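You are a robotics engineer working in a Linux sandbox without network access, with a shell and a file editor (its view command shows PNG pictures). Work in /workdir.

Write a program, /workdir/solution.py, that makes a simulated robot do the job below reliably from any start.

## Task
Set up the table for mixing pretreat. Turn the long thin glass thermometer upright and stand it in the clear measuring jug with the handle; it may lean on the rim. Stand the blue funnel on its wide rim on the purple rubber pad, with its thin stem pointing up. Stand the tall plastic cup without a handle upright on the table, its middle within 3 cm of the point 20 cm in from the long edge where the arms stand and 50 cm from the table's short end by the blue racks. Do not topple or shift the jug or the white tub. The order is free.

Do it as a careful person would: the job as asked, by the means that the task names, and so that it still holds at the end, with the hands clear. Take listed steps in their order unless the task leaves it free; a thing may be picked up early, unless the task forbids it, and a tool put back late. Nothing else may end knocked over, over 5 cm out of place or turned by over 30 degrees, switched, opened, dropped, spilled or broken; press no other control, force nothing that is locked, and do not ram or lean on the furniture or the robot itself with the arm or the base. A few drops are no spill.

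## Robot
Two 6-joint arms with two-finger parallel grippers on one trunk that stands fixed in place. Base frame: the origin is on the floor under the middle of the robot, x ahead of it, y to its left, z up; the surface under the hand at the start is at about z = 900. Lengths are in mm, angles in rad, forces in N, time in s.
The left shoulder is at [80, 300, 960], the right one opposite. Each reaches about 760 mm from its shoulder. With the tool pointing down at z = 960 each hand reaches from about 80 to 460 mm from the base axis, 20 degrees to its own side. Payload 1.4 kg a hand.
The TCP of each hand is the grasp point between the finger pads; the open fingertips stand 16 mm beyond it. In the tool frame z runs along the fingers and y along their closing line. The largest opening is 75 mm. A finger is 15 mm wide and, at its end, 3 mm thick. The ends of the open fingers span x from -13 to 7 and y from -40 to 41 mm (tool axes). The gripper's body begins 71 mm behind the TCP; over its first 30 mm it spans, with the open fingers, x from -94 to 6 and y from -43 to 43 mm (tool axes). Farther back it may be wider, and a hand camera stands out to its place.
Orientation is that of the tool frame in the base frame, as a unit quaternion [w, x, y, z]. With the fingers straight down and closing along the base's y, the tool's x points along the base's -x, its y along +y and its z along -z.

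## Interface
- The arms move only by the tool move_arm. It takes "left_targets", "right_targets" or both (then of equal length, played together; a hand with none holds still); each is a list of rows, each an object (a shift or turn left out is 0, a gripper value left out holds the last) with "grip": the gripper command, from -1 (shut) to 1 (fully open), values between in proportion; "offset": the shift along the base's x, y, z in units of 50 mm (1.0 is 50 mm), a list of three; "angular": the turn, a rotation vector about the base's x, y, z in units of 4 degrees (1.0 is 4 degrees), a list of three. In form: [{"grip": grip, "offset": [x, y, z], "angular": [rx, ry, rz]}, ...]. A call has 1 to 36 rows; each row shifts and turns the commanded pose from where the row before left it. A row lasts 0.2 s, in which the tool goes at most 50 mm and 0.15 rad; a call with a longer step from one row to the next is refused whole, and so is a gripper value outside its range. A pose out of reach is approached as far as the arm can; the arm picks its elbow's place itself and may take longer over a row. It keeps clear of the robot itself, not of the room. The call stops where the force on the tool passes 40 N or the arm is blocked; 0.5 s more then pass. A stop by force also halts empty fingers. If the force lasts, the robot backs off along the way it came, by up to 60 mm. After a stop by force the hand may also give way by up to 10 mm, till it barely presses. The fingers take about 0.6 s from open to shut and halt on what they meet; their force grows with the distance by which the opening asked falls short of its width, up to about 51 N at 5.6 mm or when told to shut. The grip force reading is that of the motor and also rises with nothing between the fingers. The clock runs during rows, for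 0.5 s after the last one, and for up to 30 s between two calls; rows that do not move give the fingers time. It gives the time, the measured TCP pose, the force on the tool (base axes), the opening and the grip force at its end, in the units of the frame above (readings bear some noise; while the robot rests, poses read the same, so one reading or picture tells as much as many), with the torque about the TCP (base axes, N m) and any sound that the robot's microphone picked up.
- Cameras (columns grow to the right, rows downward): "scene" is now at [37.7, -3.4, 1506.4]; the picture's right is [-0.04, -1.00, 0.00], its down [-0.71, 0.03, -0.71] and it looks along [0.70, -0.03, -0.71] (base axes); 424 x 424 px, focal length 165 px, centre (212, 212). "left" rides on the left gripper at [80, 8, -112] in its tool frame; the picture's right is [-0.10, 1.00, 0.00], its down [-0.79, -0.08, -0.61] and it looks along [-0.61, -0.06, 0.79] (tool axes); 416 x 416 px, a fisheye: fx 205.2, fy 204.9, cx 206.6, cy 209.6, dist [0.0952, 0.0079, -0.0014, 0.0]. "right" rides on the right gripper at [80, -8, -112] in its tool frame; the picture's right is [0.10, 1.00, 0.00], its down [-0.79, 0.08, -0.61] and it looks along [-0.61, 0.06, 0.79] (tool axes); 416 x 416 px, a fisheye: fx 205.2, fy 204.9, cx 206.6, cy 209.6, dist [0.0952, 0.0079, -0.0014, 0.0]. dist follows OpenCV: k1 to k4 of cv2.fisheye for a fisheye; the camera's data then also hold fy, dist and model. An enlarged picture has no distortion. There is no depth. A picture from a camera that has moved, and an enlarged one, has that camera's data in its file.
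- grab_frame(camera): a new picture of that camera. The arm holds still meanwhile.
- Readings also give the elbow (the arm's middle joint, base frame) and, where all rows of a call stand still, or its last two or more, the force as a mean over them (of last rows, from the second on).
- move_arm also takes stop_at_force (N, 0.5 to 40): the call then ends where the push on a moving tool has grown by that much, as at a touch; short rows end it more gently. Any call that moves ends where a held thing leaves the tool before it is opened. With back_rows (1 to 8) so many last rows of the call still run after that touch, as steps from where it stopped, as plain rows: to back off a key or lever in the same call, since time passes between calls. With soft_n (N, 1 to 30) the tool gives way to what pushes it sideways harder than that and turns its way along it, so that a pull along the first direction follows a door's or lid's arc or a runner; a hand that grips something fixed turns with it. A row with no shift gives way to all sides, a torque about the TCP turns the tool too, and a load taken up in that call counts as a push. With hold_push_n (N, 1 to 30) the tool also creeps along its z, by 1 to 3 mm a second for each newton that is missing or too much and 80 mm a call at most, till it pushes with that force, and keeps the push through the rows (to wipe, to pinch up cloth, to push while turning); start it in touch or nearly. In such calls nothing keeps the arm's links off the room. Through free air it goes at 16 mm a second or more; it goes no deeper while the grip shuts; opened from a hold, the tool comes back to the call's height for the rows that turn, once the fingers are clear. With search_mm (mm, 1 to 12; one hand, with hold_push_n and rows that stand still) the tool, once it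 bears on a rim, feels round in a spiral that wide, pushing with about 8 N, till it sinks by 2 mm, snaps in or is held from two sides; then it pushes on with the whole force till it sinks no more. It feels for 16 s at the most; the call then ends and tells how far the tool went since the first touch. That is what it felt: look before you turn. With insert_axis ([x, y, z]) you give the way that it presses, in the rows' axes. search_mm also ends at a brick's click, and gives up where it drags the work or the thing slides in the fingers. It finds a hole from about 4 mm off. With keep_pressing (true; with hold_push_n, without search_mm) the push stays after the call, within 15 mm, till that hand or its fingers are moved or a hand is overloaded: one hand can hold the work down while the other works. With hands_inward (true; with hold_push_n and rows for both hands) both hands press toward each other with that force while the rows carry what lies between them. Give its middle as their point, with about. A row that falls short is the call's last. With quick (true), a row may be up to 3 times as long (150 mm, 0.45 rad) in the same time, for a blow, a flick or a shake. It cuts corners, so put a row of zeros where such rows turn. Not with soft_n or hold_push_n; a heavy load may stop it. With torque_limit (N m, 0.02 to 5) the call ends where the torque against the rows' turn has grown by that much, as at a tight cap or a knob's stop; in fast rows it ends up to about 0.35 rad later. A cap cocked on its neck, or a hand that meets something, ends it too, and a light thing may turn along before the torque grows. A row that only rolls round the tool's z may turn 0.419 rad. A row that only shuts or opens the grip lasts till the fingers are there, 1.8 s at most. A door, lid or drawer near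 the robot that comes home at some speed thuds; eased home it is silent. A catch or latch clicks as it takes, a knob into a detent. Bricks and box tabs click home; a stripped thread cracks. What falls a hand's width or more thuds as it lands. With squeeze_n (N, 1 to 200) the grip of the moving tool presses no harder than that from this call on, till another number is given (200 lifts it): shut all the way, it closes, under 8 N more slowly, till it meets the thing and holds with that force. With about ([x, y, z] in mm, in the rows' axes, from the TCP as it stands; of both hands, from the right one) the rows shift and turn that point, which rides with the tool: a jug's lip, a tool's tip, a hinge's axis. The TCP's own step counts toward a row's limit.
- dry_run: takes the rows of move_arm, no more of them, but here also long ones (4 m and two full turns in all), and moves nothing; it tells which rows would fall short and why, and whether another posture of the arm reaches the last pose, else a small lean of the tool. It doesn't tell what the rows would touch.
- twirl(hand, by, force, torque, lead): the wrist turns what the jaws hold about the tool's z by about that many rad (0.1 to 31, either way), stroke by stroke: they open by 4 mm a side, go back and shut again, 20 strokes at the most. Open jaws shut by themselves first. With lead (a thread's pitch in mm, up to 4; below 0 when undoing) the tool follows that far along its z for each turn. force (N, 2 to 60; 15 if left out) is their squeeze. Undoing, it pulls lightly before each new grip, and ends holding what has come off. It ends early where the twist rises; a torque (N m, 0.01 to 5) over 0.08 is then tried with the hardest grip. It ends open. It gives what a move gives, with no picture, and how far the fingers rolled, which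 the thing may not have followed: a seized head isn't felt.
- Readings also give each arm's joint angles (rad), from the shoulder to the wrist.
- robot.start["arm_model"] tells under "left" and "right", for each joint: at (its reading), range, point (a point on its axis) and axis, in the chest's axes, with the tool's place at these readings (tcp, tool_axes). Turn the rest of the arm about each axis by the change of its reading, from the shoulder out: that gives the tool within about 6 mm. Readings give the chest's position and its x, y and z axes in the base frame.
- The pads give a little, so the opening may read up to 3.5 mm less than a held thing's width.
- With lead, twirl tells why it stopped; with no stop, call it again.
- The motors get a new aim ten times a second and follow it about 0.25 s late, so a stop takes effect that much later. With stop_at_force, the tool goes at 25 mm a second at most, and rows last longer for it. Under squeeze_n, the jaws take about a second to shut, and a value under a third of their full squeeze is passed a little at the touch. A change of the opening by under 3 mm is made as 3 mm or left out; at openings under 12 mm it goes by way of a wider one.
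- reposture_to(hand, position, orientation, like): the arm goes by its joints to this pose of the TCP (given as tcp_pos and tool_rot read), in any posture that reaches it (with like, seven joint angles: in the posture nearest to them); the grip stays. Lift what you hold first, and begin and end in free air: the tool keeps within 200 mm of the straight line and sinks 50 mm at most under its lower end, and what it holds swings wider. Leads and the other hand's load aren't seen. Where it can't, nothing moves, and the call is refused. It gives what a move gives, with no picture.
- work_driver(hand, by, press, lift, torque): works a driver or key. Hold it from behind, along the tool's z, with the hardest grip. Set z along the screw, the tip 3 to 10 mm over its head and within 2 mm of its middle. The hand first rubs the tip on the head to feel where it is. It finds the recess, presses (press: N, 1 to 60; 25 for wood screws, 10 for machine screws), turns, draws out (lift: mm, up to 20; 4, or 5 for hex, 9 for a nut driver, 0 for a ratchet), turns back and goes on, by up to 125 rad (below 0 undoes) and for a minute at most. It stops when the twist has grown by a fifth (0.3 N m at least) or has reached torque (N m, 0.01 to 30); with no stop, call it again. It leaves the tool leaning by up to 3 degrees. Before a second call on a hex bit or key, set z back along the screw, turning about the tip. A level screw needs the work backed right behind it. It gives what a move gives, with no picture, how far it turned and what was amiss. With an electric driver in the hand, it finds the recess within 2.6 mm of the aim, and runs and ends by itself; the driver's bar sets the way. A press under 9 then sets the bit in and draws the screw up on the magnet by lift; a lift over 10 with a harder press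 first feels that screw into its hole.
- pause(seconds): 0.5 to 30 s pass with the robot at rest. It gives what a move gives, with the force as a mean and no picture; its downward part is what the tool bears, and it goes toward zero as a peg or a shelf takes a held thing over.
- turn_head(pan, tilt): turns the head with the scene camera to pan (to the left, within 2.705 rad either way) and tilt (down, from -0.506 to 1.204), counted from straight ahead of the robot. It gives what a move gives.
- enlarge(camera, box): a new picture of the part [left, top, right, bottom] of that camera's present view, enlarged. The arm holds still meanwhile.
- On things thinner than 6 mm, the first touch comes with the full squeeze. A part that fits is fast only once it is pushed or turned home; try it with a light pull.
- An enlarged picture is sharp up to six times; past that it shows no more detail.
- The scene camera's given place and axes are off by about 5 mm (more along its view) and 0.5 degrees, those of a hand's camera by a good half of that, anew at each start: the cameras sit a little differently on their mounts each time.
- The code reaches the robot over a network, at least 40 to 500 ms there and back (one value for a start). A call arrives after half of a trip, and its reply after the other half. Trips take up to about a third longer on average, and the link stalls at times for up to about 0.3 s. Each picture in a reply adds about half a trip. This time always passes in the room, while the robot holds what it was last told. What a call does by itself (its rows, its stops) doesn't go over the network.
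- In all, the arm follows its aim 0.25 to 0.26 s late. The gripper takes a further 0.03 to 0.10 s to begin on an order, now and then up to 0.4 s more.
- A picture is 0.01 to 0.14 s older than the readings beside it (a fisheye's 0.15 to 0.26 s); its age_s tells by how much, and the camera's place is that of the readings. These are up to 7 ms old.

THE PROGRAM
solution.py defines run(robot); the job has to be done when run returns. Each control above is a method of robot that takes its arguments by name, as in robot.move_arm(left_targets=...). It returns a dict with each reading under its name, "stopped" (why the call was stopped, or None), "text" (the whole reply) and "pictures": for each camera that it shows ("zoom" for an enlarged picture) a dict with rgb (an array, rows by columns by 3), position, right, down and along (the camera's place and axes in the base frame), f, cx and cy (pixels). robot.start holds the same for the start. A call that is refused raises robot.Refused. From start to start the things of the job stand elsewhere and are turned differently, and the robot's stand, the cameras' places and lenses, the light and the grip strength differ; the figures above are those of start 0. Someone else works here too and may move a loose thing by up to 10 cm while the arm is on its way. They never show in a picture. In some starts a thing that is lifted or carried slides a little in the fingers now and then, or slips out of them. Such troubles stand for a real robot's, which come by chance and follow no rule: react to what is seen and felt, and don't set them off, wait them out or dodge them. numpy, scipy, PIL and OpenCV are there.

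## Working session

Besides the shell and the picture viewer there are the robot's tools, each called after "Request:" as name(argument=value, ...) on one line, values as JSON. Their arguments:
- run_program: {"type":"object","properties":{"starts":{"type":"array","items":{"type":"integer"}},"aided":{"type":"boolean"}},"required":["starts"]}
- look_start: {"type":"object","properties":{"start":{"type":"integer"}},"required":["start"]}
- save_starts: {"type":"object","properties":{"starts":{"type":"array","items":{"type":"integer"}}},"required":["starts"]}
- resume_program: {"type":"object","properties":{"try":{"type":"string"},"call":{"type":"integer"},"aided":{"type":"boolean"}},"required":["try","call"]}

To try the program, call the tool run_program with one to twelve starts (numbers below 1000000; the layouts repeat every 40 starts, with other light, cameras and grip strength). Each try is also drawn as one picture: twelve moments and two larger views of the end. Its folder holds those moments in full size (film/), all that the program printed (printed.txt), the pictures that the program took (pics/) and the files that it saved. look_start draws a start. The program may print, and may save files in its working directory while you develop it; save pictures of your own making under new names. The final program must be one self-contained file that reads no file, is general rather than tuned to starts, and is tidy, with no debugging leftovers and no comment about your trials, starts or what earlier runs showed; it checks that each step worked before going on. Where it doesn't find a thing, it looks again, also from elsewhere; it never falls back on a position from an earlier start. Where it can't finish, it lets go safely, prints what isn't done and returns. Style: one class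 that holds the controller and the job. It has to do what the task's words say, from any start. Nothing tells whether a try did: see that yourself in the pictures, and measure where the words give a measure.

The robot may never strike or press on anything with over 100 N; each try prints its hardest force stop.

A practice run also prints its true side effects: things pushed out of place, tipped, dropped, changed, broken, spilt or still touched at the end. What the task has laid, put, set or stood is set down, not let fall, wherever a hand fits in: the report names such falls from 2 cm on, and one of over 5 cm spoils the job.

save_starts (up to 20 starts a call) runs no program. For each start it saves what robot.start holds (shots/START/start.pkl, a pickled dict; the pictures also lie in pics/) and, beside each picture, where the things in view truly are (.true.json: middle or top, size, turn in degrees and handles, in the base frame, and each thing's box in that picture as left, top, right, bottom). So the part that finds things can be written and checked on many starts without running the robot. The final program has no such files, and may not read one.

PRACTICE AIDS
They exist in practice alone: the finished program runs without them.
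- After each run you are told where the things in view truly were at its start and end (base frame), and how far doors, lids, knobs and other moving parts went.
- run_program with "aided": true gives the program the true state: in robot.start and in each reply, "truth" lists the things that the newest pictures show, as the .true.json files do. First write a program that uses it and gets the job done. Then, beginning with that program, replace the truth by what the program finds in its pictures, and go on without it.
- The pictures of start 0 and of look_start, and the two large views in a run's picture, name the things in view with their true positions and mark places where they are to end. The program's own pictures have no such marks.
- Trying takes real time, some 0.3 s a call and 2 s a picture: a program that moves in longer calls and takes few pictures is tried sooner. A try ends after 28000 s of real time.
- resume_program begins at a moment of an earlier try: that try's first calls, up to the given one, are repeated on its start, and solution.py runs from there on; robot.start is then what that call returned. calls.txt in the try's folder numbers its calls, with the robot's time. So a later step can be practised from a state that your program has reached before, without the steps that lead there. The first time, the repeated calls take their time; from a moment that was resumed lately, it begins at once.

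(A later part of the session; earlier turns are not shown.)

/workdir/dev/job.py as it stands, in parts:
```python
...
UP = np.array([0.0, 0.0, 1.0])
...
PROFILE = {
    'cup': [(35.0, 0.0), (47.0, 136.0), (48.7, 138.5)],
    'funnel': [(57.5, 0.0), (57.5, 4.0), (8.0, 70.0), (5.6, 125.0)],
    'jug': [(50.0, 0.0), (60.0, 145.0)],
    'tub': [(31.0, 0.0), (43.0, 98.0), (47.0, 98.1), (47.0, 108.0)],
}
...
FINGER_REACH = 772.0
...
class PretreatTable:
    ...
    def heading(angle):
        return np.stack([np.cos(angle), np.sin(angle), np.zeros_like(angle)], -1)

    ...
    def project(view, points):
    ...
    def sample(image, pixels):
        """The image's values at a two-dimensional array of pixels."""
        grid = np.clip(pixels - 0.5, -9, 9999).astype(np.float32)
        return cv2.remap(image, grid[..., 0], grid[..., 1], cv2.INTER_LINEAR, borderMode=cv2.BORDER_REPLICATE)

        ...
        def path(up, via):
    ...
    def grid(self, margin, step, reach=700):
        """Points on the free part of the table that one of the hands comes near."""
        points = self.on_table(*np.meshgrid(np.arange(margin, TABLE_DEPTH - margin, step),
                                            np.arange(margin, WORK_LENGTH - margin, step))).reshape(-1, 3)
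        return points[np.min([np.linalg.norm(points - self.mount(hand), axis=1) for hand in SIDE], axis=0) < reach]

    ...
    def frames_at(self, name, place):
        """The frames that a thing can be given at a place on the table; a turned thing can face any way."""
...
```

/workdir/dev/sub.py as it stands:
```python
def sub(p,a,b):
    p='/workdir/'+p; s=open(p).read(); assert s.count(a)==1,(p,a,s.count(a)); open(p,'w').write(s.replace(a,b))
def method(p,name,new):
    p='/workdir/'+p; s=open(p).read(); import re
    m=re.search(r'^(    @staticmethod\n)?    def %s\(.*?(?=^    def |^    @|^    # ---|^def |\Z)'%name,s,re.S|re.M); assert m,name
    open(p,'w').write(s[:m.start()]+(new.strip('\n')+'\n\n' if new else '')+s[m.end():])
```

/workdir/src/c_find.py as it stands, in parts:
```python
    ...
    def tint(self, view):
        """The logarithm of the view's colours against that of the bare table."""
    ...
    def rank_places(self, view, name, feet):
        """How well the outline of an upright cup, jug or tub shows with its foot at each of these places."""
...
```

```bash
cd /workdir && cat src/h_job.py; cat dev/t65.py; cat dev/hook_lay.py dev/hook_knock.py
```

```text
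    # ------------------------------------------------------------------ the job

    def within_reach(self, transfer, end):
        """Whether the arm, with the play that it has, gets to the transfer's poses at that end ('from' or 'to')."""
        name, hand = transfer['name'], transfer['hand']
        in_jug = end == 'to' and self.stands(name, transfer['place'])
        poses = self.key_poses(name, hand, transfer[end], transfer['grip'], in_jug)
        return all(self.reachable(hand, pose) for pose in poses)

    def revise(self, transfer):
        """Chooses the hand's grip anew, now that the play of its joints is known."""
        name, hand, place = transfer['name'], transfer['hand'], transfer['place']
        source, target = self.site(name, self.scene[name], self.scene), self.site(name, place, self.scene)
        options = [option for option in self.transfers(name, source, target, place) if option['hand'] == hand]
        if not options:
            raise self.Trouble(f'the {hand} hand has no room for a grip')
        transfer.update(options[0])

    def locate(self, name, hand, doubt):
        """Finds a thing with the hand's camera, and by it where the hand truly is; the origin of the thing's frame."""
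        sight = self.sight_rod(hand, doubt) if name == 'rod' else self.sight_turned(hand, name, doubt)
        if sight is None:
            raise self.Trouble(f'the {hand} hand does not see the {name} where it was')
        self.play[hand], self.scene[name] = sight
        return self.origin(self.scene[name])

    def come_near(self, name, hand, pose, opening):
        """Takes the empty hand to short of a pose, where it sees the thing and clears it even if that was moved."""
        offsets = [(35, 35), (30, 50), (25, 70), (60, 50), (90, 50), (120, 50), (120, 80), (10, 20), (0, 0)]
        if name == 'rod':
            offsets[:0] = (25, -5), (15, 0)
        lookouts = self.joints_for(hand, np.array([self.drawn_back(hand, pose, up, back) for up, back in offsets]))
        self.open_to(hand, opening)
        for margin in (MAY_MOVE, 0):
            widened = self.cylinders_of(name, self.scene[name]) + [0, 0, margin, 0, 0]
            cylinders = np.vstack([self.obstacles(self.scene), widened])
            for q in lookouts[self.clearance(hand, lookouts, cylinders, opening) > 0]:
                path = self.free_path(hand, self.true_joints(hand), q, cylinders, opening)
                if path is not None:
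                    return self.follow(hand, path, 0.9)
        raise self.Trouble(f'no clear way for the {hand} arm')

    def line_up(self, transfer):
        """Brings the open hand before the thing, guided by its camera; the pose in which to shut it."""
        name, hand, looks = transfer['name'], transfer['hand'], 0
        for attempt in range(7):
            if looks == 0:
                waiting = self.approach(name, hand, transfer['from'] @ transfer['grip'], transfer['grip'])
                self.come_near(name, hand, waiting, OPENING[name])
            transfer['from'][:3, 3] = self.locate(name, hand, 0.2 if looks else 0.35 if attempt else 0.7)
            looks += 1
            pose = transfer['from'] @ transfer['grip']
            waiting = self.approach(name, hand, pose, transfer['grip'])
            if not (self.within_reach(transfer, 'from') and self.within_reach(transfer, 'to')):
                self.revise(transfer)
                looks = 0
            elif looks > 1 and np.linalg.norm((self.true_pose(hand) - waiting)[:3, 3]) < 6:
                return pose
            else:
                self.settle(hand, waiting, 3.0, 2)
        raise self.Trouble(f'the {hand} hand cannot line up with the {name}')

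    def touch_down(self, hand, pose):
        """Lowers the tool over a pose till the fingertips or their load bear lightly on something; whether they do."""
        for depth in range(0, 43, 6):
            before = self.true_pose(hand)[2, 3]
            self.slide(hand, self.shift(-depth * UP) @ pose, 0.1)
            height = self.true_pose(hand)[2, 3]
            if height > pose[2, 3] - depth + 5 and before - height < 1.5:
                return True
        return False

    def straddle_rod(self, transfer, pose):
        """Sets the fingertips on the table on both sides of the thermometer, and notes where along it they are."""
        hand = transfer['hand']
        self.settle(hand, self.shift(14 * UP) @ pose, 2.5, 2)
        if not self.touch_down(hand, pose):
            raise self.Trouble("the fingers don't find the table")
        height = self.true_pose(hand)[2, 3]
        slopes = (self.tool_pose(hand, self.true_joints(hand) + 0.001 * PLAY_MODES)[:, 2, 3] - height) / 0.001
        self.play[hand] = self.strayed(hand, slopes * (pose[2, 3] - height) / (slopes @ slopes))
        transfer['from'][:3, 3] = self.locate('rod', hand, 0.3)
        along, across, _ = (np.linalg.inv(transfer['from']) @ self.true_pose(hand) - transfer['grip'])[:3, 3]
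        if abs(across) > OPENING['rod'] / 2 - ROD_RADIUS:
            raise self.Trouble('the thermometer is not between the fingers')
        transfer['seen grip'] = self.shift([along, 0, 0]) @ transfer['grip']

    def pick(self, transfer):
        """Takes the thing and lifts it a little."""
        name, hand = transfer['name'], transfer['hand']
        pose = self.line_up(transfer)
        transfer['near'] = True
        if name == 'rod':
            self.straddle_rod(transfer, pose)
        else:
            self.settle(hand, pose, 1.5)
            transfer['seen grip'] = np.linalg.inv(transfer['from']) @ self.true_pose(hand)
        self.shut(hand, SQUEEZE[name])
        transfer['held'] = True
        self.settle(hand, self.lifted(name, hand, transfer['from'] @ transfer['grip']), 5.0, 2)
        self.check_hold(transfer)

    def check_hold(self, transfer):
        """Makes sure that the thing is in the hand, and notes how it sits there."""
        name, hand = transfer['name'], transfer['hand']
        seen = None if name == 'rod' else self.sight_held(hand, name, transfer['seen grip'])
        if self.width(hand) < 3 and (seen is None or name != 'cup'):
            transfer['held'] = False
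            raise self.Trouble(f'the {name} is not in the hand')
        if seen is not None:
            transfer['seen grip'] = seen

    def check_rod(self, transfer):
        """Makes sure that the thermometer hasn't swung in the fingers, and notes how it sits; whether it shows."""
        hand = transfer['hand']
        grip, marks = self.sight_held_rod(hand, transfer['seen grip'], False)
        if 'red' not in marks and (swing := self.sight_swing(hand, transfer['seen grip'])):
            transfer['swing'] = swing
            raise self.Trouble('the thermometer has swung round in the fingers')
        transfer['seen grip'] = grip
        return bool(marks)

    def carry(self, transfer):
        """Takes the lifted thing to above its new place."""
        name, hand, place = transfer['name'], transfer['hand'], transfer['place']
        if not self.within_reach(transfer, 'to'):
            in_jug = self.stands(name, place)
            frames = self.frames_in_jug(place[0]) if in_jug else self.frames_at(name, place)
            cylinders = self.obstacles(self.scene, name)
            (cost,), (transfer['to'],) = self.rate(name, hand, frames, transfer['grip'][None], cylinders, in_jug)
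            if not np.isfinite(cost):
                raise self.Trouble(f'the {hand} hand has no room to set it down')
        path = self.carry_path(transfer, self.scene)
        self.follow(hand, path, CARRY_PACE[name])
        transfer['way back'] = path[::-1]
        self.check_hold(transfer)

    def resting_pose(self, transfer, frame):
        """The tool pose that rests the held thing on its place, as upright as the arm can hold it there."""
        name, hand, grip = transfer['name'], transfer['hand'], transfer['seen grip']
        radius = PROFILE[name][0][0] if name in PROFILE else 0.0
        for share in (1.0, 0.7, 0.4, 0.0):
            pose = self.between(frame @ transfer['grip'], frame @ grip, share)
            thing = pose @ np.linalg.inv(grip)
            askew = np.linalg.norm(np.cross(thing[:3, 2], frame[:3, 2]))
            pose = self.shift(frame[:3, 3] + radius * askew * UP - thing[:3, 3]) @ pose
            q = self.joints_for(hand, self.shift(np.outer([-2, 14], UP)) @ pose)
            if self.clearance(hand, q, self.obstacles(self.scene, name), OPENING[name]).min() > 0:
                break
        return pose

    def set_down(self, transfer, frame):
        """Lowers the thing onto the table or the pad, and lets go."""
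        hand, pose = transfer['hand'], self.resting_pose(transfer, frame)
        self.settle(hand, self.shift(14 * UP) @ pose, 3.0, 1)
        self.touch_down(hand, pose)
        self.let_go(transfer)

    def release(self, transfer, opening):
        """Eases off, so that the arm doesn't spring down on the thing, and opens the hand."""
        hand = transfer['hand']
        self.command(hand, [self.read_pose(hand)], 0.25)
        transfer['held'] = False
        self.open_to(hand, opening)

    def let_go(self, transfer):
        """Opens the hand and draws it off the thing."""
        name, hand = transfer['name'], transfer['hand']
        self.release(transfer, OPENING[name])
        self.settle(hand, self.approach(name, hand, self.true_pose(hand), transfer['grip']), 6.0, 2)
        transfer['near'] = False

    def stand_in_jug(self, transfer):
        """Lowers the thermometer into the jug under the scene camera's eye, and lets it lean on the rim."""
        hand, frame = transfer['hand'], transfer['to'].copy()
        outward = ROD_OFF_MIDDLE * self.unit(frame[:3, 0] * [1, 1, 0])

        def pose_for(height, share):
            frame[:3, 3] = self.scene['jug'] + (JUG_FLOOR + height) * UP + share * outward
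            pose = frame @ transfer['seen grip']
            if not self.reachable(hand, pose):
                pose = self.true_pose(hand)
                pose = self.shift(frame[:3, 3] - (pose @ np.linalg.inv(transfer['seen grip']))[:3, 3]) @ pose
            return pose

        self.sight_again('jug', hand)
        for look in range(5):
            shows = self.check_rod(transfer)
            pose = pose_for(OVER_JUG, 0.0)
            error = (self.true_pose(hand) @ np.linalg.inv(transfer['seen grip']) - frame)[:3]
            if shows and np.hypot(*error[:2, 3]) < 7 + 3 * look and np.linalg.norm(error[:, 0]) < 0.05 + 0.02 * look:
                break
            self.settle(hand, pose, 3.0, 2)
        else:
            raise self.Trouble('the thermometer does not come over the middle of the jug')
        transfer['way back'] = np.vstack([self.true_joints(hand), transfer['way back']])
        self.settle(hand, pose_for(22, 0.4), 3.0, 1)
        if not self.touch_down(hand, pose_for(4, 0.4)) or self.width(hand) < 3:
            raise self.Trouble("the thermometer does not come down on the jug's floor")
        self.command(hand, [self.read_pose(hand)], 0.25)
        height = (self.true_pose(hand) @ np.linalg.inv(transfer['seen grip']))[2, 3] - TABLE_Z - JUG_FLOOR
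        felt_grip = self.shift([height, 0, 0]) @ transfer['seen grip']
        transfer['seen grip'], marks = self.sight_held_rod(hand, felt_grip, True)
        share = 1.0 if len(marks) == 2 else 0.7
        self.slide(hand, self.shift(14 * UP) @ self.true_pose(hand))
        self.settle(hand, pose_for(10, share), 2.0, 2)
        self.settle(hand, pose_for(0, share), 2.0, 2)
        self.release(transfer, 14)
        transfer['near'] = False
        for opening in (24, MAX_OPENING):
            self.open_to(hand, opening)
        ways = [self.true_pose(hand) @ self.shift([0, 0, -back]) for back in (100, 85, 65, 45)]
        self.slide(hand, next((way for way in ways if self.reachable(hand, way)), ways[0]), 0.4)

    def swing_rod(self, transfer, frame):
        """Takes the held thermometer to a frame, if there is a clear way; whether it did."""
        hand, grip = transfer['hand'], transfer['seen grip']
        path = self.low_path(hand, self.true_joints(hand), self.joints_for(hand, frame @ grip),
                             self.obstacles(self.scene, 'rod'), self.load('rod', grip))
        if path is not None:
            self.follow(hand, path, 0.6)
            transfer['way back'] = np.vstack([path[::-1], *transfer.get('way back', ())])
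        return path is not None

    def rake(self, transfer):
        """Draws a thing that the fingers don't reach nearer with the held thermometer."""
        name, hand = transfer['raked'], transfer['hand']
        _, (rake,) = self.rate_rakes(name, hand, transfer['seen grip'][None])
        if rake is None or not self.swing_rod(transfer, rake[0][0]):
            raise self.Trouble(f'it does not get behind the {name}')
        track, _, place = rake
        if self.sight_again(name, hand) > 12:
            raise self.Trouble(f'the {name} has moved')
        if not self.check_rod(transfer):
            raise self.Trouble('it does not show in the hand')
        for frame, pace in zip(track, (0.25, 0.25, 0.12, 0.15, 0.25)):
            self.slide(hand, frame @ transfer['seen grip'], pace)
        self.scene[name] = place

    def lay_aside(self, transfer):
        """Lays the held thermometer back where it was or, if there is no room now, on another free place."""
        hand, cylinders = transfer['hand'], self.obstacles(self.scene, 'rod')
        for place in itertools.chain([self.scene['rod']], self.stopovers('rod', self.scene)):
            (cost,), (frame,) = self.rate('rod', hand, self.frames_at('rod', place), transfer['grip'][None], cylinders)
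            fits = np.isfinite(cost) and self.room_for('rod', place, self.scene) > 0
            if fits and self.swing_rod(transfer, self.lifted('rod', hand, frame)):
                transfer['place'] = place
                return self.set_down(transfer, frame)
        raise self.Trouble('there is no free place for it')

    def lay_swung(self, transfer):
        """Lays a thermometer that has swung in the fingers on a free place; whether there was a way to one."""
        hand, grip, swing = transfer['hand'], transfer['seen grip'], transfer['swing']
        cylinders = self.obstacles(self.scene, 'rod')
        load = np.vstack([self.load('rod', self.swung(grip, swing + doubt)) for doubt in (-0.12, 0.12)])
        for frame, last_grip, q in self.descents(hand, grip, swing):
            path = self.low_path(hand, self.true_joints(hand), q[0], cylinders, load)
            if path is not None:
                self.follow(hand, path, 0.6)
                self.follow(hand, self.through(q[:-1], 0.04), 0.25)
                transfer['grip'] = transfer['seen grip'] = last_grip
                self.set_down(transfer, frame)
                return True
        return False

    def put_back(self, transfer):
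        """Returns a thing that is still in the hand to where it was taken."""
        name, hand = transfer['name'], transfer['hand']
        if 'swing' in transfer and self.lay_swung(transfer):
            return
        if 'way back' in transfer:
            self.follow(hand, self.through([self.true_joints(hand), *transfer['way back']], 0.04), CARRY_PACE[name])
        self.set_down(transfer, transfer['from'])

    def recover(self, transfer):
        """After trouble: sets down what is still held, frees the fingers and takes the hand home."""
        name, hand = transfer['name'], transfer['hand']
        if transfer.get('held'):
            slipped = 'left the tool' in str(self.reading['stopped'])
            if self.width(hand) > 3 or (name == 'cup' and not slipped):     # its wall can be too thin to be felt
                self.back_out(self.put_back, transfer)
            elif name != 'rod':
                landed = self.true_pose(hand) @ np.linalg.inv(transfer['seen grip'])
                self.scene[name] = np.append(landed[:2, 3], TABLE_Z)
        if transfer.get('near'):
            self.back_out(self.let_go, transfer)
        self.back_out(self.go_home, hand)

    def back_out(self, step, subject):
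        try:
            step(subject)
        except self.mishaps as trouble:
            print(f'While backing out: {trouble}')

    def make(self, transfer):
        """Takes one thing to its new place; after trouble, that grip and those near it are trusted less."""
        name, hand = transfer['name'], transfer['hand']
        try:
            self.pick(transfer)
            if 'raked' in transfer:
                self.rake(transfer)
                self.lay_aside(transfer)
            elif self.stands(name, transfer['place']):
                self.carry(transfer)
                self.stand_in_jug(transfer)
            else:
                self.carry(transfer)
                self.set_down(transfer, transfer['to'])
            self.scene[name] = transfer['place']
            self.laid[name].append(transfer['place'])
            self.go_home(hand)
        except self.mishaps as trouble:
            print(f'Moving the {name}: {trouble}')
            apart = np.linalg.norm((self.grips[name] - transfer['grip'])[:, :3, 3], axis=1)
            self.mistrust[name, hand] += 0.7 * (apart < 15)
            self.mistrust[name, hand][transfer['number']] += 0.8
            self.recover(transfer)

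    def draw_nearer(self, sweep):
        """Sweeps a far thing a little nearer, guided by the hand's camera."""
        name, hand, side = sweep['name'], sweep['hand'], sweep['side']
        try:
            self.come_near(name, hand, sweep['poses'][0], 0)
            for look in range(2):
                self.locate(name, hand, 0.2 if look else 0.7)
                sweep = self.best_sweep(name, hand, (side,))
                if sweep is None:
                    self.sweep_limit[name] = self.remoteness(self.scene[name])[0] - 8
                    raise self.Trouble(f'the {hand} hand does not get beside it')
                self.slide(hand, sweep['poses'][look])
            for pose, pace in zip(sweep['poses'][2:], (0.1, 0.12, 0.3)):
                self.slide(hand, pose, pace)
            self.go_home(hand)
        except self.mishaps as trouble:
            print(f'Drawing the {name} nearer: {trouble}')
            self.recover({'name': name, 'hand': hand})

    def choose(self, names):
        """The next transfer for these things; the thermometer stays out of the jug while it may be needed as a rake."""
        far = self.far_ones(names, 10)
        if far and 'rod' in names:
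            others = tuple(name for name in names if name not in (*far, 'rod'))
            if transfer := self.next_rake(far) or self.next_transfer(others):
                return transfer
        return self.next_transfer(names)

    def work(self):
        """Makes one step after the other, with a new look at the table after each."""
        transfers, sweeps = dict.fromkeys(TASKS, MAX_TRANSFERS), dict.fromkeys(FAR, MAX_SWEEPS)
        gauged = {hand: self.gauge(hand) for hand in SIDE}
        while True:
            self.play = dict(gauged)
            self.survey()
            names = tuple(name for name in TASKS if transfers[name] > 0 and name in self.scene
                          and not self.is_done(name))
            if sweep := self.next_sweep([name for name in names if sweeps.get(name)]):
                sweeps[sweep['name']] -= 1
                self.draw_nearer(sweep)
            elif transfer := self.choose(names):
                transfers[transfer['name']] -= 1
                self.make(transfer)
            else:
                return

    def run(self):
        try:
            self.wake()
            self.face_table()
            self.work()
        except self.mishaps as trouble:
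            print(f'Giving up: {trouble}')
        undone = [text for name, text in TASKS.items() if not self.is_done(name)]
        print('Not done: ' + '; '.join(undone) if undone else 'The table is set.')


def run(robot):
    PretreatTable(robot).run()
import sys,glob,json,time,numpy as np; sys.path.insert(0,'dev')
from job import *
from PIL import Image
np.set_printoptions(precision=2,suppress=True,linewidth=200)
def shot(f):
    d=json.load(open(f)); d['rgb']=np.array(Image.open(f[:-5]+'.png').convert('RGB')); return d
def overviews(run):
    fs=sorted(f for f in glob.glob(run+'/pics/*_zoom.json')); ds=[json.load(open(f)) for f in fs]; out=[]
    for i in range(len(fs)-2):
        a,b,c=ds[i:i+3]; n=[int(f.split('/')[-1].split('_')[0]) for f in fs[i:i+3]]
        if n[2]-n[0]==2 and abs(a['f']-b['f'])<1 and abs(a['f']-c['f'])<1 and a['f']<600 and abs(a['cx']-212)<12 and abs(b['cx']+c['cx']-2*a['cx'])<12 and abs(b['cx']-c['cx'])>300: out.append(fs[i:i+3])
    return out
def load(J,fs): return J.stitch([J.as_view(shot(f)) for f in fs])
def judge(J,v):
    J.scene={}; J.last_seen={}; v=J.displaced(v,J.head_error)
    pad=J.find_pad(v); fu=J.find_funnel(v,pad); feet={} if fu is None else {'funnel':fu}; w=J.without(v,feet)
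    keep=MIN_MERIT['cup']; MIN_MERIT['cup']=-1; up=J.find_vessel(w,'cup',feet.values()); MIN_MERIT['cup']=keep
    t0=time.time(); m,pl=J.find_fallen_cup(w,feet.values())
    return J.rank_places(w,'cup',up[None])[0],up,m,pl,time.time()-t0
if __name__=='__main__':
  for run in sys.argv[1:]:
    J=PretreatTable.__new__(PretreatTable); O=overviews(run); J.find_table(load(J,O[0]))
    for fs in O[:9]:
        mu,up,m,pl,dt=judge(J,load(J,fs))
        print(fs[0][5:],'up %.2f'%mu,up[:2].round(),'lying %.2f'%m,(pl[0]+70*pl[1])[:2].round(),'yaw %.0f'%np.degrees(np.arctan2(pl[1][1],pl[1][0])),'%.1fs'%dt,flush=True)

_SURVEYS = []
class Hooked(Traced):
    laying = False; lays = 0; LAYS = 3
    def carry_path(s, t, scene):
        return super().carry_path(t, {**scene, 'cup': t['place']} if t['name'] == 'cup' and s.lies('cup', t['place']) and False else scene) if not s.lies(t['name'], t['place']) else s.lay_path(t, scene)
    def lay_path(s, t, scene):
        h, g = t['hand'], t['grip']; a, b = (s.joints_for(h, s.key_poses('cup', h, t[e], g, False)[2]) for e in ('from', 'to'))
        return s.low_path(h, a, b, s.obstacles(scene, 'cup'), s.load('cup', g))
    def find_fallen_cup(s, v, taken):
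        r = super().find_fallen_cup(v, taken); s.L('  fallen %.2f' % r[0], r[1][0] + 70 * r[1][1], 'yaw %.0f' % np.degrees(np.arctan2(r[1][1][1], r[1][1][0]))); return r
    def survey(s):
        n = s.robot.n; super().survey(); s.L('  cup', s.tr('cup')); _SURVEYS.append((n, copy.deepcopy(s.robot.truth.get('plastic cup')), copy.deepcopy(s.scene))); pickle.dump(_SURVEYS, open('surveys.pkl', 'wb'))
    def choose(s, names):
        c = s.scene.get('cup')
        if c is None: return None
        if s.lies('cup', c) or s.far_ones(('cup',), 10): return super().choose(('cup',)) if 'cup' in names else None
        if s.lays >= s.LAYS: return None
        rng = np.random.default_rng(int(abs(s.reading['left_tcp_pos'][0] * 1000 + s.reading['clock'] * 10)))
        src = s.site('cup', c, s.scene); G = s.grid(90, 20)
        for k in range(80):
            if k % 8 == 0: way = s.heading(rng.uniform(0, 2 * np.pi))
            place = (G[rng.integers(len(G))] - 70 * way + 35 * UP, way)
            if s.room_for('cup', place, s.scene) < 30: continue
            for t in s.transfers('cup', src, s.site('cup', place, s.scene), place):
                if t['cost'] < 8 and np.isfinite(s.toll(t, s.scene)):
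                    s.lays += 1; s.L('LAY', place[0] + 70 * way, 'yaw %.0f' % np.degrees(np.arctan2(way[1], way[0]))); return t
        return None
def run(robot):
    try: Hooked(Spy(robot)).run()
    finally:
        open('log.txt', 'w').write('\n'.join(_LOG) + '\n'); pickle.dump(_VIEWS, open('views.pkl', 'wb')); pickle.dump(_STATES, open('states.pkl', 'wb'))

_SURVEYS = []
class Hooked(Traced):
    knocks = 0; KNOCKS = 3
    def find_fallen_cup(s, v, taken):
        r = super().find_fallen_cup(v, taken); s.L('  fallen %.2f' % r[0], r[1][0] + 70 * r[1][1], 'yaw %.0f' % np.degrees(np.arctan2(r[1][1][1], r[1][1][0]))); return r
    def survey(s):
        n = s.robot.n; super().survey(); s.L('  cup', s.tr('cup')); _SURVEYS.append((n, copy.deepcopy(s.robot.truth.get('plastic cup')), copy.deepcopy(s.scene))); pickle.dump(_SURVEYS, open('surveys.pkl', 'wb'))
        if s.is_done('cup') and s.knocks < s.KNOCKS:
            s.knocks += 1
            if s.knock(): s.survey()
    def choose(s, names):
        return super().choose(('cup',)) if 'cup' in names else None
    def knock(s):
        rng = np.random.default_rng(int(abs(s.reading['left_tcp_pos'][0] * 1000 + s.reading['clock'] * 10))); foot = s.scene['cup']
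        for k in range(200):
            h = ('left', 'right')[rng.integers(2)]; a = rng.uniform(-2.2, 2.2); b = s.bearing(h, foot); d = s.heading(b + a)
            tips = foot + 120 * UP + np.outer([-95, -50, 25], d) + 30 * abs(np.sin(a)) * s.heading(b) * (abs(a) > 0.7)
            poses = s.shift(tips) @ s.turn(2, b) @ s.facing(10) @ s.shift([0, 0, -16]); q = s.joints_for(h, poses)
            if np.isnan(q).any() or s.clearance(h, q, s.obstacles(s.scene, 'cup'), 0).min() < 15 or s.clearance(h, q[0], s.obstacles(s.scene), 0) < 5: continue
            if s.room_for('cup', (foot + 35 * d + 35 * UP, d), s.scene) < 10: continue
            p = s.empty_path(h, q[0])
            if p is None: continue
            s.L('KNOCK', h, 'toward %.0f' % np.degrees(b + a)); s.open_to(h, 0); s.follow(h, p, 0.9); s.slide(h, poses[2], 0.4); s.robot.pause(seconds=1.5); s.scene.pop('cup'); s.last_seen.pop('cup', None); s.slide(h, s.drawn_back(h, poses[2], 70, 40), 0.4); s.go_home(h); s.scene['cup'] = foot
            return True
def run(robot):
    try: Hooked(Spy(robot)).run()
    finally:
        open('log.txt', 'w').write('\n'.join(_LOG) + '\n'); pickle.dump(_VIEWS, open('views.pkl', 'wb')); pickle.dump(_STATES, open('states.pkl', 'wb'))
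```

```bash
cd /workdir && cat src/b_optics.py | sed -n 60,176p; cat dev/trace.py; cat dev/build.sh; nproc
```

```text
    @staticmethod
    def in_sight(view, pixels):
        size = np.array(view['hidden'].shape[::-1])
        at = np.clip(pixels, 0, size - 1).astype(int)
        return ((pixels > 3) & (pixels < size - 3)).all(-1) & ~view['hidden'][at[..., 1], at[..., 0]]

    def trace(self, view, points, tangents):
        """Pixels of an outline and its outward normals in the picture."""
        pixels = self.project(view, points)
        along = self.unit(self.project(view, points + 0.1 * tangents) - pixels)
        return pixels, np.stack([-along[..., 1], along[..., 0]], -1)

    def segment(self, a, b, step):
        t = np.arange(0.5, np.linalg.norm(b - a) / step) * step
        way = self.unit(b - a)
        return a + np.outer(t, way), np.tile(way, (len(t), 1))

    def outline(self, name, foot, eye, step):
        """Points and tangents of the outline of an upright turned thing, and of its top rim."""
        profile = np.array(PROFILE[name])
        offset = eye - foot
        far, bearing = np.hypot(*offset[:2]), np.arctan2(offset[1], offset[0])
        rises = np.diff(np.vstack([[0, 0], profile, [0, profile[-1, 1]]]), axis=0)
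        points, tangents = [], []
        for k, (r, z) in enumerate(profile):
            a = np.linspace(0, 2 * np.pi, max(8, int(2 * np.pi * r / step)), endpoint=False)
            below, above = (dz * (far * np.cos(a - bearing) - r) > dr * (offset[2] - z) for dr, dz in rises[k:k + 2])
            convex = rises[k, 0] * rises[k + 1, 1] > rises[k, 1] * rises[k + 1, 0]
            shown = ((below != above) & convex) | (k == len(profile) - 1 and r > 10)
            points.append(r * self.heading(a[shown]) + z * UP)
            tangents.append(self.heading(a[shown] + np.pi / 2) * np.where(above & ~below, -1, 1)[shown, None]
                            * (-1 if k == len(profile) - 1 and offset[2] < z else 1))
        for (r, z), (dr, dz) in zip(profile[:-1], rises[1:-1]):
            cosine = (r + dr / dz * (offset[2] - z)) / far
            for side in (1, -1) if abs(cosine) < 1 and dz > step else ():
                out = self.heading(bearing + side * np.arccos(cosine))
                p, t = self.segment(r * out + z * UP, (r + dr) * out + (z + dz) * UP, step)
                points.append(p)
                tangents.append(side * t)
        return foot + np.vstack(points), np.vstack(tangents)

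    def outline_in(self, name, frame, view):
        """The outline that a turned thing in that frame shows to a camera, in the thing's own axes."""
        return self.outline(name, np.zeros(3), self.apply(np.linalg.inv(frame), view['eye'][None])[0], 3)

    def support(self, view, points, tangents, blur, excused=0.0):
        """How well each of many outlines runs along edges of the picture (up to 1); a share may be lost in glare."""
        pixels, normals = self.trace(view, points, tangents)
        light = np.log(cv2.GaussianBlur(view['rgb'].mean(-1), (0, 0), blur))
        slope = self.sample(np.dstack(np.gradient(light)[::-1]), pixels)
        aligned, total = (slope * normals).sum(-1) ** 2, (slope ** 2).sum(-1)
        seen = self.in_sight(view, pixels)
        merit = ((2 * aligned - total) / (total + (0.007 / blur) ** 2) * seen).sum(1)
        count = np.maximum(seen.sum(1), 0.75 * seen.sum(1).max() + 1)
        washed_out = (seen & (self.sample(light, pixels) > np.log(GLARE))).sum(1)
        return merit / (count - np.minimum(washed_out, excused * count))

    def nearest_edges(self, view, pixels, normals, width):
        """For each pixel, how far along its normal the likeliest edge lies, and how well it shows (0 to 1)."""
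        steps = np.arange(-np.ceil(2 * width) - 1, np.ceil(2 * width) + 1.1, 0.5)
        line = pixels[:, None] + steps[:, None] * normals[:, None]
        sideways = 1.2 * (normals[:, None, ::-1] * [-1, 1])
        tone = sum(self.sample(view['rgb'], line + k * sideways) for k in (-1, 0, 1))
        tone /= tone.mean(1, keepdims=True) + 1
        slope = np.sqrt(((tone[:, 3:-1] - tone[:, 1:-3]) ** 2).mean(-1))
        left, mid, right, steps = slope[:, :-2], slope[:, 1:-1], slope[:, 2:], steps[3:-3]
        peaks = (mid >= left) & (mid > right)
        merit = peaks * mid ** 2 / (mid ** 2 + 0.03 ** 2) * np.exp(-0.5 * (steps / width) ** 2)
        best = np.arange(len(merit)), merit.argmax(1)
        between = (left - right)[best] / np.minimum((left - 2 * mid + right)[best], -1e-9)
        return steps[best[1]] + 0.25 * np.clip(between, -2, 2), merit[best] * self.in_sight(view, pixels)

    def fit_edges(self, model, start, spread, widths, prior=None):
        """Adjusts parameters till the outlines that model(x, x_held) lists as (view, points, tangents) lie on edges.

        Returns the parameters and, for each outline, how well it is borne out (0 to 1).
        """
        x, spread = np.array(start, float), np.array(spread, float)
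        prior = x.copy() if prior is None else prior
        for width in widths:
            parts = model(x, x)
            traces = [self.trace(*part) for part in parts]
            found = [self.nearest_edges(part[0], *trace, width) for part, trace in zip(parts, traces)]
            gap, merit = (np.concatenate(column) for column in zip(*found))
            pixels, normals = (np.vstack(column) for column in zip(*traces))
            jacobian = np.array([
                ((np.vstack([self.project(v, p) for v, p, _ in model(x + nudge, x)]) - pixels) * normals).sum(1)
                for nudge in np.diag(0.01 * spread)]).T / (0.01 * spread)
            step = np.zeros(len(x))
            for _ in range(3):
                weight = merit / (1 + ((gap - jacobian @ step) / (0.7 * width)) ** 2) / (0.5 * (width + 1) ** 2)
                step = np.linalg.solve(jacobian.T @ (jacobian * weight[:, None]) + np.diag(spread ** -2),
                                       jacobian.T @ (weight * gap) + (prior - x) / spread ** 2)
            x += step
        seen = [max(self.in_sight(part[0], trace[0]).sum(), 12) for part, trace in zip(parts, traces)]
        return x, [merit.sum() / count for (_, merit), count in zip(found, seen)]

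    def stitch(self, tiles):
        """One view from enlargements of the same picture, with their exposures matched."""
        focal = tiles[0]['focal']
        corners = np.array([(np.array(c) - t['centre']) * focal / t['focal']
                            for t in tiles for c in ((0, 0), t['hidden'].shape[::-1])])
        centre, size = -corners.min(0), tuple(int(n) for n in np.ptp(corners, axis=0))
        total, weights = np.zeros((*size[::-1], 3), np.float32), np.zeros((*size[::-1], 1), np.float32)
        for tile in tiles:
            scale = focal / tile['focal']
            warp = np.c_[np.diag(scale), centre - scale * tile['centre'] + (scale - 1) / 2]
            tone = cv2.warpAffine(np.log(tile['rgb']), warp, size, borderMode=cv2.BORDER_REPLICATE)
            cover = cv2.dilate(cv2.warpAffine(np.ones(tile['hidden'].shape, np.uint8), warp, size), np.ones((5, 5)))
            weight = np.minimum(cv2.distanceTransform(cover, cv2.DIST_L1, 3), 200)[..., None] ** 2
            shared = (weights * weight)[..., 0] > 0
            if shared.any():
                tone += np.median(total[shared] / weights[shared] - tone[shared], axis=0)
            total += tone * weight
            weights += weight
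        return dict(tiles[0], centre=centre, rgb=np.exp(total / np.maximum(weights, 1e-6)), hidden=weights[..., 0] < 5)



import pickle, copy, time as _time
_STATES = []
np.set_printoptions(precision=1, suppress=True, linewidth=200)
_LOG = []; _VIEWS = []
def log(*a): _LOG.append(' '.join(str(x) for x in a))
class Spy:
    def __init__(s, r): s._r = r; s.n = 0; s.truth = {}
    def __getattr__(s, k):
        v = getattr(s._r, k)
        if k in ('start', 'Refused'): return v
        def f(**kw):
            s.n += 1; o = v(**kw)
            if o.get('truth'): s.truth.update({t['name']: t for t in o['truth']})
            return o
        return f
NAMES = {'cup': 'plastic cup', 'funnel': 'funnel', 'rod': 'lab thermometer', 'jug': 'measuring jug', 'pad': 'rubber pad'}
_JOINTS = []
class Traced(PretreatTable):
    fits = []
    def command(s, h, poses, pace):
        q0 = s.read_joints(h); super().command(h, poses, pace); p = s.play[h]; s.play[h] = 0 * p; _JOINTS.append((s.robot.n, h, q0, s.joints_for(h, s.aim[h]), s.read_joints(h), s.reading[h + '_contact_force'], s.width(h))); s.play[h] = p
    def tr(s, n):
        t = s.robot.truth.get(NAMES[n]); return '' if t is None else 'TRUE %s y%s t%s z%s' % (t['centre'], t.get('yaw'), t.get('tilt'), t.get('foot_top_z'))
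    def L(s, *a): log('#%d %.0fs' % (s.robot.n, s.reading['clock']), *a)
    def survey(s):
        super().survey(); s.L('SURVEY', {k: (v if isinstance(v, np.ndarray) else np.hstack([v[0], 100 * v[1]])).round().astype(int).tolist() for k, v in s.scene.items()}, [n for n in TASKS if s.is_done(n)])
    def make(s, t):
        g = t['grip']; s.L('MAKE', t['name'], t['hand'], 'cost %.1f tilt %.0f' % (t['cost'], np.degrees(np.arcsin(-g[2, 2]))), g[:3, 3], 'to', np.hstack(t['place'])); super().make(t)
    def draw_nearer(s, t):
        s.L('SWEEP', t['name'], t['hand'], t['side'], 'worth %.0f' % (t['worth'] / 70), 'D %.0f' % np.hypot(*(s.scene[t['name']] - s.mount(t['hand']))[:2])); super().draw_nearer(t)
    def view_from(s, h, b):
        v = super().view_from(h, b); s.L('  gauge', h, np.degrees(s.play[h]), (np.array(s.fit[1]) * 100).round()); return v
    def revise(s, t):
        a = t['number']; super().revise(t); s.L('  REVISE', a, t['number'], 'cost %.1f' % t['cost'])
    def best_fit(s, view, outlines, starts, model, *a):
        x, m = super().best_fit(view, outlines, starts, model, *a); s.fit = x, m; s.fits.append((x, m))
        _VIEWS.append((s.robot.n, (view['rgb'] - 12).clip(0, 255).astype(np.uint8), view['hidden'], np.vstack([s.project(v, p) for v, p, _ in model(x, x)]))); return x, m
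    def fit_marks(s, view, marks, spread, *a):
        x, lee, m = super().fit_marks(view, marks, spread, *a); s.fit = x, m; s.seen = m
        if view['dist'] is None: _VIEWS.append((s.robot.n, (view['rgb'] - 12).clip(0, 255).astype(np.uint8), view['hidden'], s.project(view, np.vstack([marks(x), marks(0 * x)]))))
        return x, lee, m
    def sight_turned(s, h, n, d):
        a = s.true_pose(h); r = super().sight_turned(h, n, d); x, m = s.fit
        s.L('  sight', np.degrees(s.strayed(h, x[:6])), x[6:], (np.array(m) * 100).round(), 'tcp moves', (s.tool_pose(h, s.read_joints(h) + s.strayed(h, x[:6])) - a)[:3, 3], s.tr(n)); return r
    def sight_rod(s, h, d):
        a = s.true_pose(h); r = super().sight_rod(h, d); x, m = s.fit
        p = s.play[h] if r is None else r[0]; s.L('  sight', np.degrees(p), 'NONE' if r is None else (r[1][0] - s.scene['rod'][0])[:2], s.seen, (np.array(m) * 100).round(), 'tcp moves', (s.tool_pose(h, s.read_joints(h) + p) - a)[:3, 3], s.tr('rod')); return r
    def sight_held(s, h, n, g):
        s.fits = []; r = super().sight_held(h, n, g); f = s.true_pose(h) @ np.linalg.inv(g if r is None else r)
        s.L('  held', *[np.r_[x[:3], np.degrees(x[3:]), 100 * m[0]].round().astype(int) for x, m in s.fits], r is not None, 'foot', f[:3, 3], 'tilt %.0f' % np.degrees(np.arccos(f[2, 2])), 'w', s.width(h), s.tr(n)); return r
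    def sight_again(s, n, h):
        a = s.scene[n]; r = super().sight_again(n, h); s.L('  %s at' % n, s.scene[n][:2], s.scene[n][:2] - a[:2], s.tr(n)); return r
    def sight_swing(s, h, g):
        r = super().sight_swing(h, g); s.L('  swing %.0f' % np.degrees(r), s.tr('rod')); return r
    def lay_swung(s, t):
        s.L('  LAY SWUNG'); r = super().lay_swung(t); s.L('  laid', r); return r
    def rake(s, t):
        s.L('  RAKE', t['raked']); super().rake(t); s.L('  raked to', s.scene[t['raked']])
    def sight_held_rod(s, h, g, j):
        r = super().sight_held_rod(h, g, j); x, m = s.fit; f = s.true_pose(h) @ np.linalg.inv(r[0])
        s.L('  rod', x[:3], np.degrees(x[3:]), r[1], 'end-jug', f[:3, 3] - s.scene['jug'], 'way', f[:2, 0] * 100, 'mid', f[:3, 3] + 150 * f[:3, 0], s.tr('rod')[:27]); return r
    def settle(s, h, p, *a):
        n = s.robot.n; super().settle(h, p, *a); s.L('    settle', p[:3, 3], 'err', (s.true_pose(h) - p)[:3, 3], 'calls', s.robot.n - n, )
    def touch_down(s, h, p):
        n = s.robot.n; r = super().touch_down(h, p); s.L('    touch', r, p[:3, 3], 'err', (s.true_pose(h) - p)[:3, 3], 'calls', s.robot.n - n); return r
    def shut(s, h, f):
        super().shut(h, f); s.L('  shut w', s.width(h), s.reading[h + '_gripper_force'])
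    def hand_view(s, h):
        v = super().hand_view(h); _STATES.append((s.robot.n, h, dict(v, rgb=v['rgb'].astype(np.float16)), copy.deepcopy({k: getattr(s, k) for k in ('scene', 'play', 'corner', 'inward')}), {k: x for k, x in s.reading.items() if k != 'pictures'})); return v
    def recover(s, t):
        s.L('RECOVER', s.reading['stopped'], [l for l in s.reading['text'].split('\n') if 'reach' in l]); super().recover(t)
def print(*a, _p=print):
    log('PRINT', *a); _p(*a)
def run(robot, job=None):
    try: (job or Traced.run)(Traced(Spy(robot)))
    finally:
        open('log.txt', 'w').write('\n'.join(_LOG) + '\n'); pickle.dump(_VIEWS, open('views.pkl', 'wb')); pickle.dump(_JOINTS, open('joints.pkl', 'wb')); pickle.dump(_STATES, open('states.pkl', 'wb'))
cd /workdir; cat src/a_head.py src/b_optics.py src/c_find.py src/d_kin.py src/e_plan.py src/f_move.py src/g_look.py src/h_job.py > dev/job.py; cat dev/job.py "$@" > solution.py; python3 -m py_compile solution.py
2
```

```bash
cd /workdir && export OMP_NUM_THREADS=1 && cat src/a_head.py src/b_optics.py src/c_find.py src/d_kin.py src/e_plan.py src/f_move.py src/g_look.py src/h_job.py > dev/job.py && time python3 dev/t67.py 073 074
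```

```text
073_start1 #50 LYING up 0.41 fallen 0.83 err 7 n3773 yaw -105
073_start1 #105 LYING up 0.38 fallen 0.59 err 8 n3440 yaw 90
073_start1 #163 LYING up 0.39 fallen 0.76 err 11 n3701 yaw -75
073_start4 #50 LYING up 0.43 fallen 0.83 err 7 n4702 yaw 111
073_start4 #103 LYING up 0.43 fallen 0.71 err 2 n5620 yaw -60
074_start0 #90 LYING up 0.45 fallen 0.66 err 1 n6155 yaw -54
074_start15 #112 LYING up 0.57 fallen 0.60 err 2 n5222 yaw 45
074_start15 #150 LYING up 0.57 fallen 0.51 err 20 n6424 yaw 69
074_start8 #92 LYING up 0.43 fallen 0.59 err 5 n3905 yaw -57
27 ['neg 0.49 328 -321', 'neg 0.48 469 -436', 'neg 0.46 669 216', 'neg 0.44 665 216', 'neg 0.44 665 216', 'neg 0.43 665 216', 'neg 0.43 607 125', 'neg 0.43 531 317']
real	1m36.886s
user	3m7.400s
sys	0m3.179s
```

```bash
cd /workdir && export OMP_NUM_THREADS=1 && python3 - <<'E'
import sys; sys.path.insert(0,'dev')
from sub import *
method('src/c_find.py','find_fallen_cup','''    def rank_fallen(self, view, middles, yaw):
        """For a cup on its side with its mouth at that yaw: the best merit of its outline, the yaw and the middle."""
        way = self.heading(yaw)
        axes, feet = self.frames_at('cup', (UP, way))[0, :3, :3], middles - 70 * way
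        merits = self.rank_places(dict(view, eye=view['eye'] @ axes, axes=view['axes'] @ axes), 'cup', feet @ axes)
        return merits.max(), yaw, tuple(middles[merits.argmax()])

    def find_fallen_cup(self, view):
        """The foot of the cup and the way to its mouth, where it lies on its side as a grey patch on the table."""
        shade = self.tint(view).mean(-1)
        grey = (shade < -0.07) & (shade > -0.9) & ~view['hidden']
        share = cv2.GaussianBlur(grey.astype(np.float32), (0, 0), view['focal'][0] / 45)
        spots = self.grid(10, 5, FINGER_REACH) + PROFILE['cup'][0][0] * UP
        middles = spots[self.sample(share, self.project(view, spots[:, None]))[:, 0] > 0.7]
        if not len(middles):
            return None
        leads = sorted(self.rank_fallen(view, middles, yaw) for yaw in np.radians(np.arange(0.0, 360.0, 4.0)))[-30:]
        nudges = np.array(list(itertools.product(np.arange(-6, 7, 1.5), np.arange(-6, 7, 1.5), [0])))
        merit, yaw, middle = max(self.rank_fallen(view, middle + nudges, yaw + turn)
                                 for _, yaw, middle in leads for turn in np.radians([-1.3, 0, 1.3]))
        self.count = len(middles)
        return merit, (middle - 70 * self.heading(yaw), self.heading(yaw))
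''')
E
cat src/a_head.py src/b_optics.py src/c_find.py src/d_kin.py src/e_plan.py src/f_move.py src/g_look.py src/h_job.py > dev/job.py && time python3 dev/t67.py 073 074
```

```text
073_start1 #50 LYING up 0.41 fallen 0.87 err 7 n2406 yaw -107
073_start1 #105 LYING up 0.38 fallen 0.70 err 9 n2203 yaw 91
073_start1 #163 LYING up 0.39 fallen 0.81 err 11 n2362 yaw -76
073_start4 #50 LYING up 0.43 fallen 0.87 err 3 n2997 yaw 111
073_start4 #103 LYING up 0.43 fallen 0.76 err 2 n3605 yaw -61
074_start0 #90 LYING up 0.45 fallen 0.68 err 2 n3943 yaw -53
074_start15 #112 LYING up 0.57 fallen 0.66 err 1 n3347 yaw 44
074_start15 #150 LYING up 0.57 fallen 0.58 err 2 n4098 yaw -100
074_start8 #92 LYING up 0.43 fallen 0.64 err 5 n2494 yaw -55
27 ['neg 0.59 620 195', 'neg 0.59 330 -323', 'neg 0.57 620 195', 'neg 0.53 754 231', 'neg 0.51 552 326', 'neg 0.49 667 218', 'neg 0.49 471 -437', 'neg 0.47 668 218']
real	1m10.742s
user	2m11.923s
sys	0m2.978s
```

```bash
cd /workdir && export OMP_NUM_THREADS=1 && cp src/c_find.py /tmp/c_find_two.py && python3 - <<'E'
import sys; sys.path.insert(0,'dev')
from sub import *
sub('src/c_find.py','''        nudges = np.array(list(itertools.product(np.arange(-6, 7, 1.5), np.arange(-6, 7, 1.5), [0])))
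        merit, yaw, middle = max(self.rank_fallen(view, middle + nudges, yaw + turn)
''','''        nudges = np.array(list(itertools.product(np.arange(-6, 7, 1.5), np.arange(-6, 7, 1.5), [0])))
        merit, yaw, middle = max(self.rank_fallen(view, np.vstack([middle + nudges, middles[::20]]), yaw + turn)
''')
E
cat src/a_head.py src/b_optics.py src/c_find.py src/d_kin.py src/e_plan.py src/f_move.py src/g_look.py src/h_job.py > dev/job.py && time python3 dev/t67.py 073 074; sed -n 80,125p src/d_kin.py; sed -n 130,200p src/e_plan.py
```

```text
073_start1 #50 LYING up 0.41 fallen 0.87 err 7 n2406 yaw -107
073_start1 #105 LYING up 0.38 fallen 0.70 err 9 n2203 yaw 91
073_start1 #163 LYING up 0.39 fallen 0.81 err 11 n2362 yaw -76
073_start4 #50 LYING up 0.43 fallen 0.87 err 3 n2997 yaw 111
073_start4 #103 LYING up 0.43 fallen 0.76 err 2 n3605 yaw -61
074_start0 #90 LYING up 0.45 fallen 0.68 err 2 n3943 yaw -53
074_start15 #112 LYING up 0.57 fallen 0.66 err 1 n3347 yaw 44
074_start15 #150 LYING up 0.57 fallen 0.58 err 2 n4098 yaw -100
074_start8 #92 LYING up 0.43 fallen 0.64 err 5 n2494 yaw -55
27 ['neg 0.53 330 -323', 'neg 0.49 667 218', 'neg 0.49 471 -437', 'neg 0.47 668 218', 'neg 0.47 664 215', 'neg 0.46 667 218', 'neg 0.45 622 126', 'neg 0.44 681 208']

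    # ------------------------------------------------------------------ keeping clear

    def cylinders_of(self, name, place):
        """A thing as upright cylinders (x, y, radius, bottom, top); a leaning thermometer overhangs to any side."""
        if name == 'pad':
            return np.array([(*(place[0] + k * place[1])[:2], 54, 0, place[0][2]) for k in (-42, 0, 42)])
        if self.stands(name, place):
            tiers = (105, 0), (115 + 35 * np.hypot(*place[1][:2]), TABLE_Z + 200)
            return np.array([(*place[0][:2], radius, bottom, TABLE_Z + ROD_LENGTH + 5) for radius, bottom in tiers])
        if name == 'rod':
            return np.array([(*(place[0] + k * place[1])[:2], 14, 0, TABLE_Z + 13) for k in np.linspace(8, 292, 11)])
        if self.lies(name, place):
            return np.array([(*(place[0] + k * place[1] + side * np.cross(place[1], UP))[:2], 28, 0, TABLE_Z + 100)
                             for k in (15, 50, 85, 120) for side in (-24, 24)])
        if name == 'jug' and self.handle is not None:
            return np.array([(*(place + k * way)[:2], radius, 0, place[2] + 147)
                             for k, radius in JUG_PARTS for way in self.handle])
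        return np.array([(*place[:2], radius, 0, place[2] + top) for radius, top in ENVELOPE[name]])

    def obstacles(self, scene, *skip):
        """The trunk, the press and a scene's things as cylinders; what doesn't show counts where it last was."""
        press = self.on_table(0, WORK_LENGTH + 9000)
        places = {**self.last_seen, **scene}
        things = [self.cylinders_of(name, place) for name, place in places.items() if name not in skip]
        return np.vstack([(0, 0, 70, 0, 1600), (*press[:2], 9000, 0, PRESS_TOP), *things])

    @staticmethod
    def body_balls(name):
        """A thing of the job as balls (x, y, z, radius) in its own frame."""
        if name == 'rod':
            return np.array([(x, 0, 0, 6) for x in np.linspace(5, ROD_LENGTH - 5, 15)])
        around = np.linspace(0, 2 * np.pi, 10, endpoint=False)
        rings = {'cup': [(28, 8, 8), (20, 60, 22), (24, 118, 25)], 'funnel': [(68, 8, 8), (30, 20, 18)]}[name]
        return np.array([(r * np.cos(a), r * np.sin(a), z, size) for r, z, size in rings for a in around])

    @staticmethod
    def gaps(centres, radii, cylinders):
        """The least distance of each set of balls from the cylinders; below zero where they overlap."""
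        beside = np.hypot(centres[..., :1] - cylinders[:, 0], centres[..., 1:2] - cylinders[:, 1]) - cylinders[:, 2]
        beyond = np.maximum(cylinders[:, 3] - centres[..., 2:], centres[..., 2:] - cylinders[:, 4])
        distance = np.hypot(np.maximum(beside, 0), np.maximum(beyond, 0)) + np.minimum(np.maximum(beside, beyond), 0)
        return (distance.min(-1) - radii).min(-1)

    def clearance(self, hand, q, cylinders, opening, load=None):
        """The least gap that arm, hand and load (balls in the tool frame) leave to the things and the table."""
        order = np.argsort(costs + 75 * np.array([self.brink(name, place) for place in places]))
        return (places[k] for k in order if self.room_for(name, places[k], scene) > 35)

    def brink(self, name, place):
        """A cost for a place so near the table's edge that the thing could go over if it slipped there."""
        middle = place[0] + ROD_LENGTH / 2 * place[1] if name == 'rod' else place
        return max(115 - self.edge_gap(middle), 0) / 25

    @staticmethod
    def stands(name, place):
        """Whether this is the thermometer, and upright."""
        return name == 'rod' and place[1][2] > 0.5

    @staticmethod
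    def lies(name, place):
        """Whether this is the cup, and on its side."""
        return name == 'cup' and isinstance(place, tuple)

    @staticmethod
    def origin(place):
        return place[0] if isinstance(place, tuple) else place

    def site(self, name, place, scene):
        """The rating of every grip of either hand on a thing at that place."""
        in_jug = self.stands(name, place)
        frames = self.frames_in_jug(place[0]) if in_jug else self.frames_at(name, place)
        cylinders = self.obstacles(scene, name)
        return {hand: self.rate(name, hand, frames, self.grips[name], cylinders, in_jug) for hand in SIDE}

    def transfers(self, name, source, target, place):
        """The cheapest transfer of each hand between two rated sites."""
        options = []
        for hand in SIDE:
            costs = source[hand][0] + target[hand][0] + self.grip_costs[name] + self.mistrust[name, hand]
            k = costs.argmin()
            options.append({'cost': costs[k], 'name': name, 'hand': hand, 'number': k, 'grip': self.grips[name][k],
                            'from': source[hand][1][k], 'to': target[hand][1][k], 'place': place})
        return sorted((t for t in options if np.isfinite(t['cost'])), key=lambda t: t['cost'])

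    def load(self, name, grip):
        """A held thing as balls in the tool frame."""
        balls = self.body_balls(name)
        return np.c_[self.apply(np.linalg.inv(grip), balls[:, :3]), balls[:, 3]]

    def carry_path(self, transfer, scene):
        """Joint angles from the lifted thing to above its new place, or None."""
        name, hand, grip = transfer['name'], transfer['hand'], transfer['grip']
        start = self.key_poses(name, hand, transfer['from'], grip, False)[2]
        end = self.key_poses(name, hand, transfer['to'], grip, self.stands(name, transfer['place']))[2]
        cylinders, load = self.obstacles(scene, name), self.load(name, grip)
        if name == 'rod' or self.lies(name, scene[name]):
            return self.low_path(hand, self.joints_for(hand, start), self.joints_for(hand, end), cylinders, load)
        return self.level_path(hand, start, end, cylinders, load)

    def toll(self, transfer, scene):
        """What the ways to, with and from the thing add to a transfer's cost; inf where one of them is blocked.

        A transfer with no place is a rake, whose way is sought once the thermometer is in the hand.
        """
        name, hand, grip = transfer['name'], transfer['hand'], transfer['grip']
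        if transfer['place'] is None:
            return 0.0
        in_jug = self.stands(name, transfer['place'])
        after = {**scene, name: transfer['place']}
        for frame, things, standing in ((transfer['from'], scene, False), (transfer['to'], after, in_jug)):
            waiting = self.joints_for(hand, self.key_poses(name, hand, frame, grip, standing)[1])
            if self.free_path(hand, self.home(hand), waiting, self.obstacles(things), OPENING[name]) is None:
                return np.inf
        path = self.carry_path(transfer, scene)
        if path is None:
            return np.inf
real	1m16.558s
user	2m21.788s
sys	0m3.092s
```

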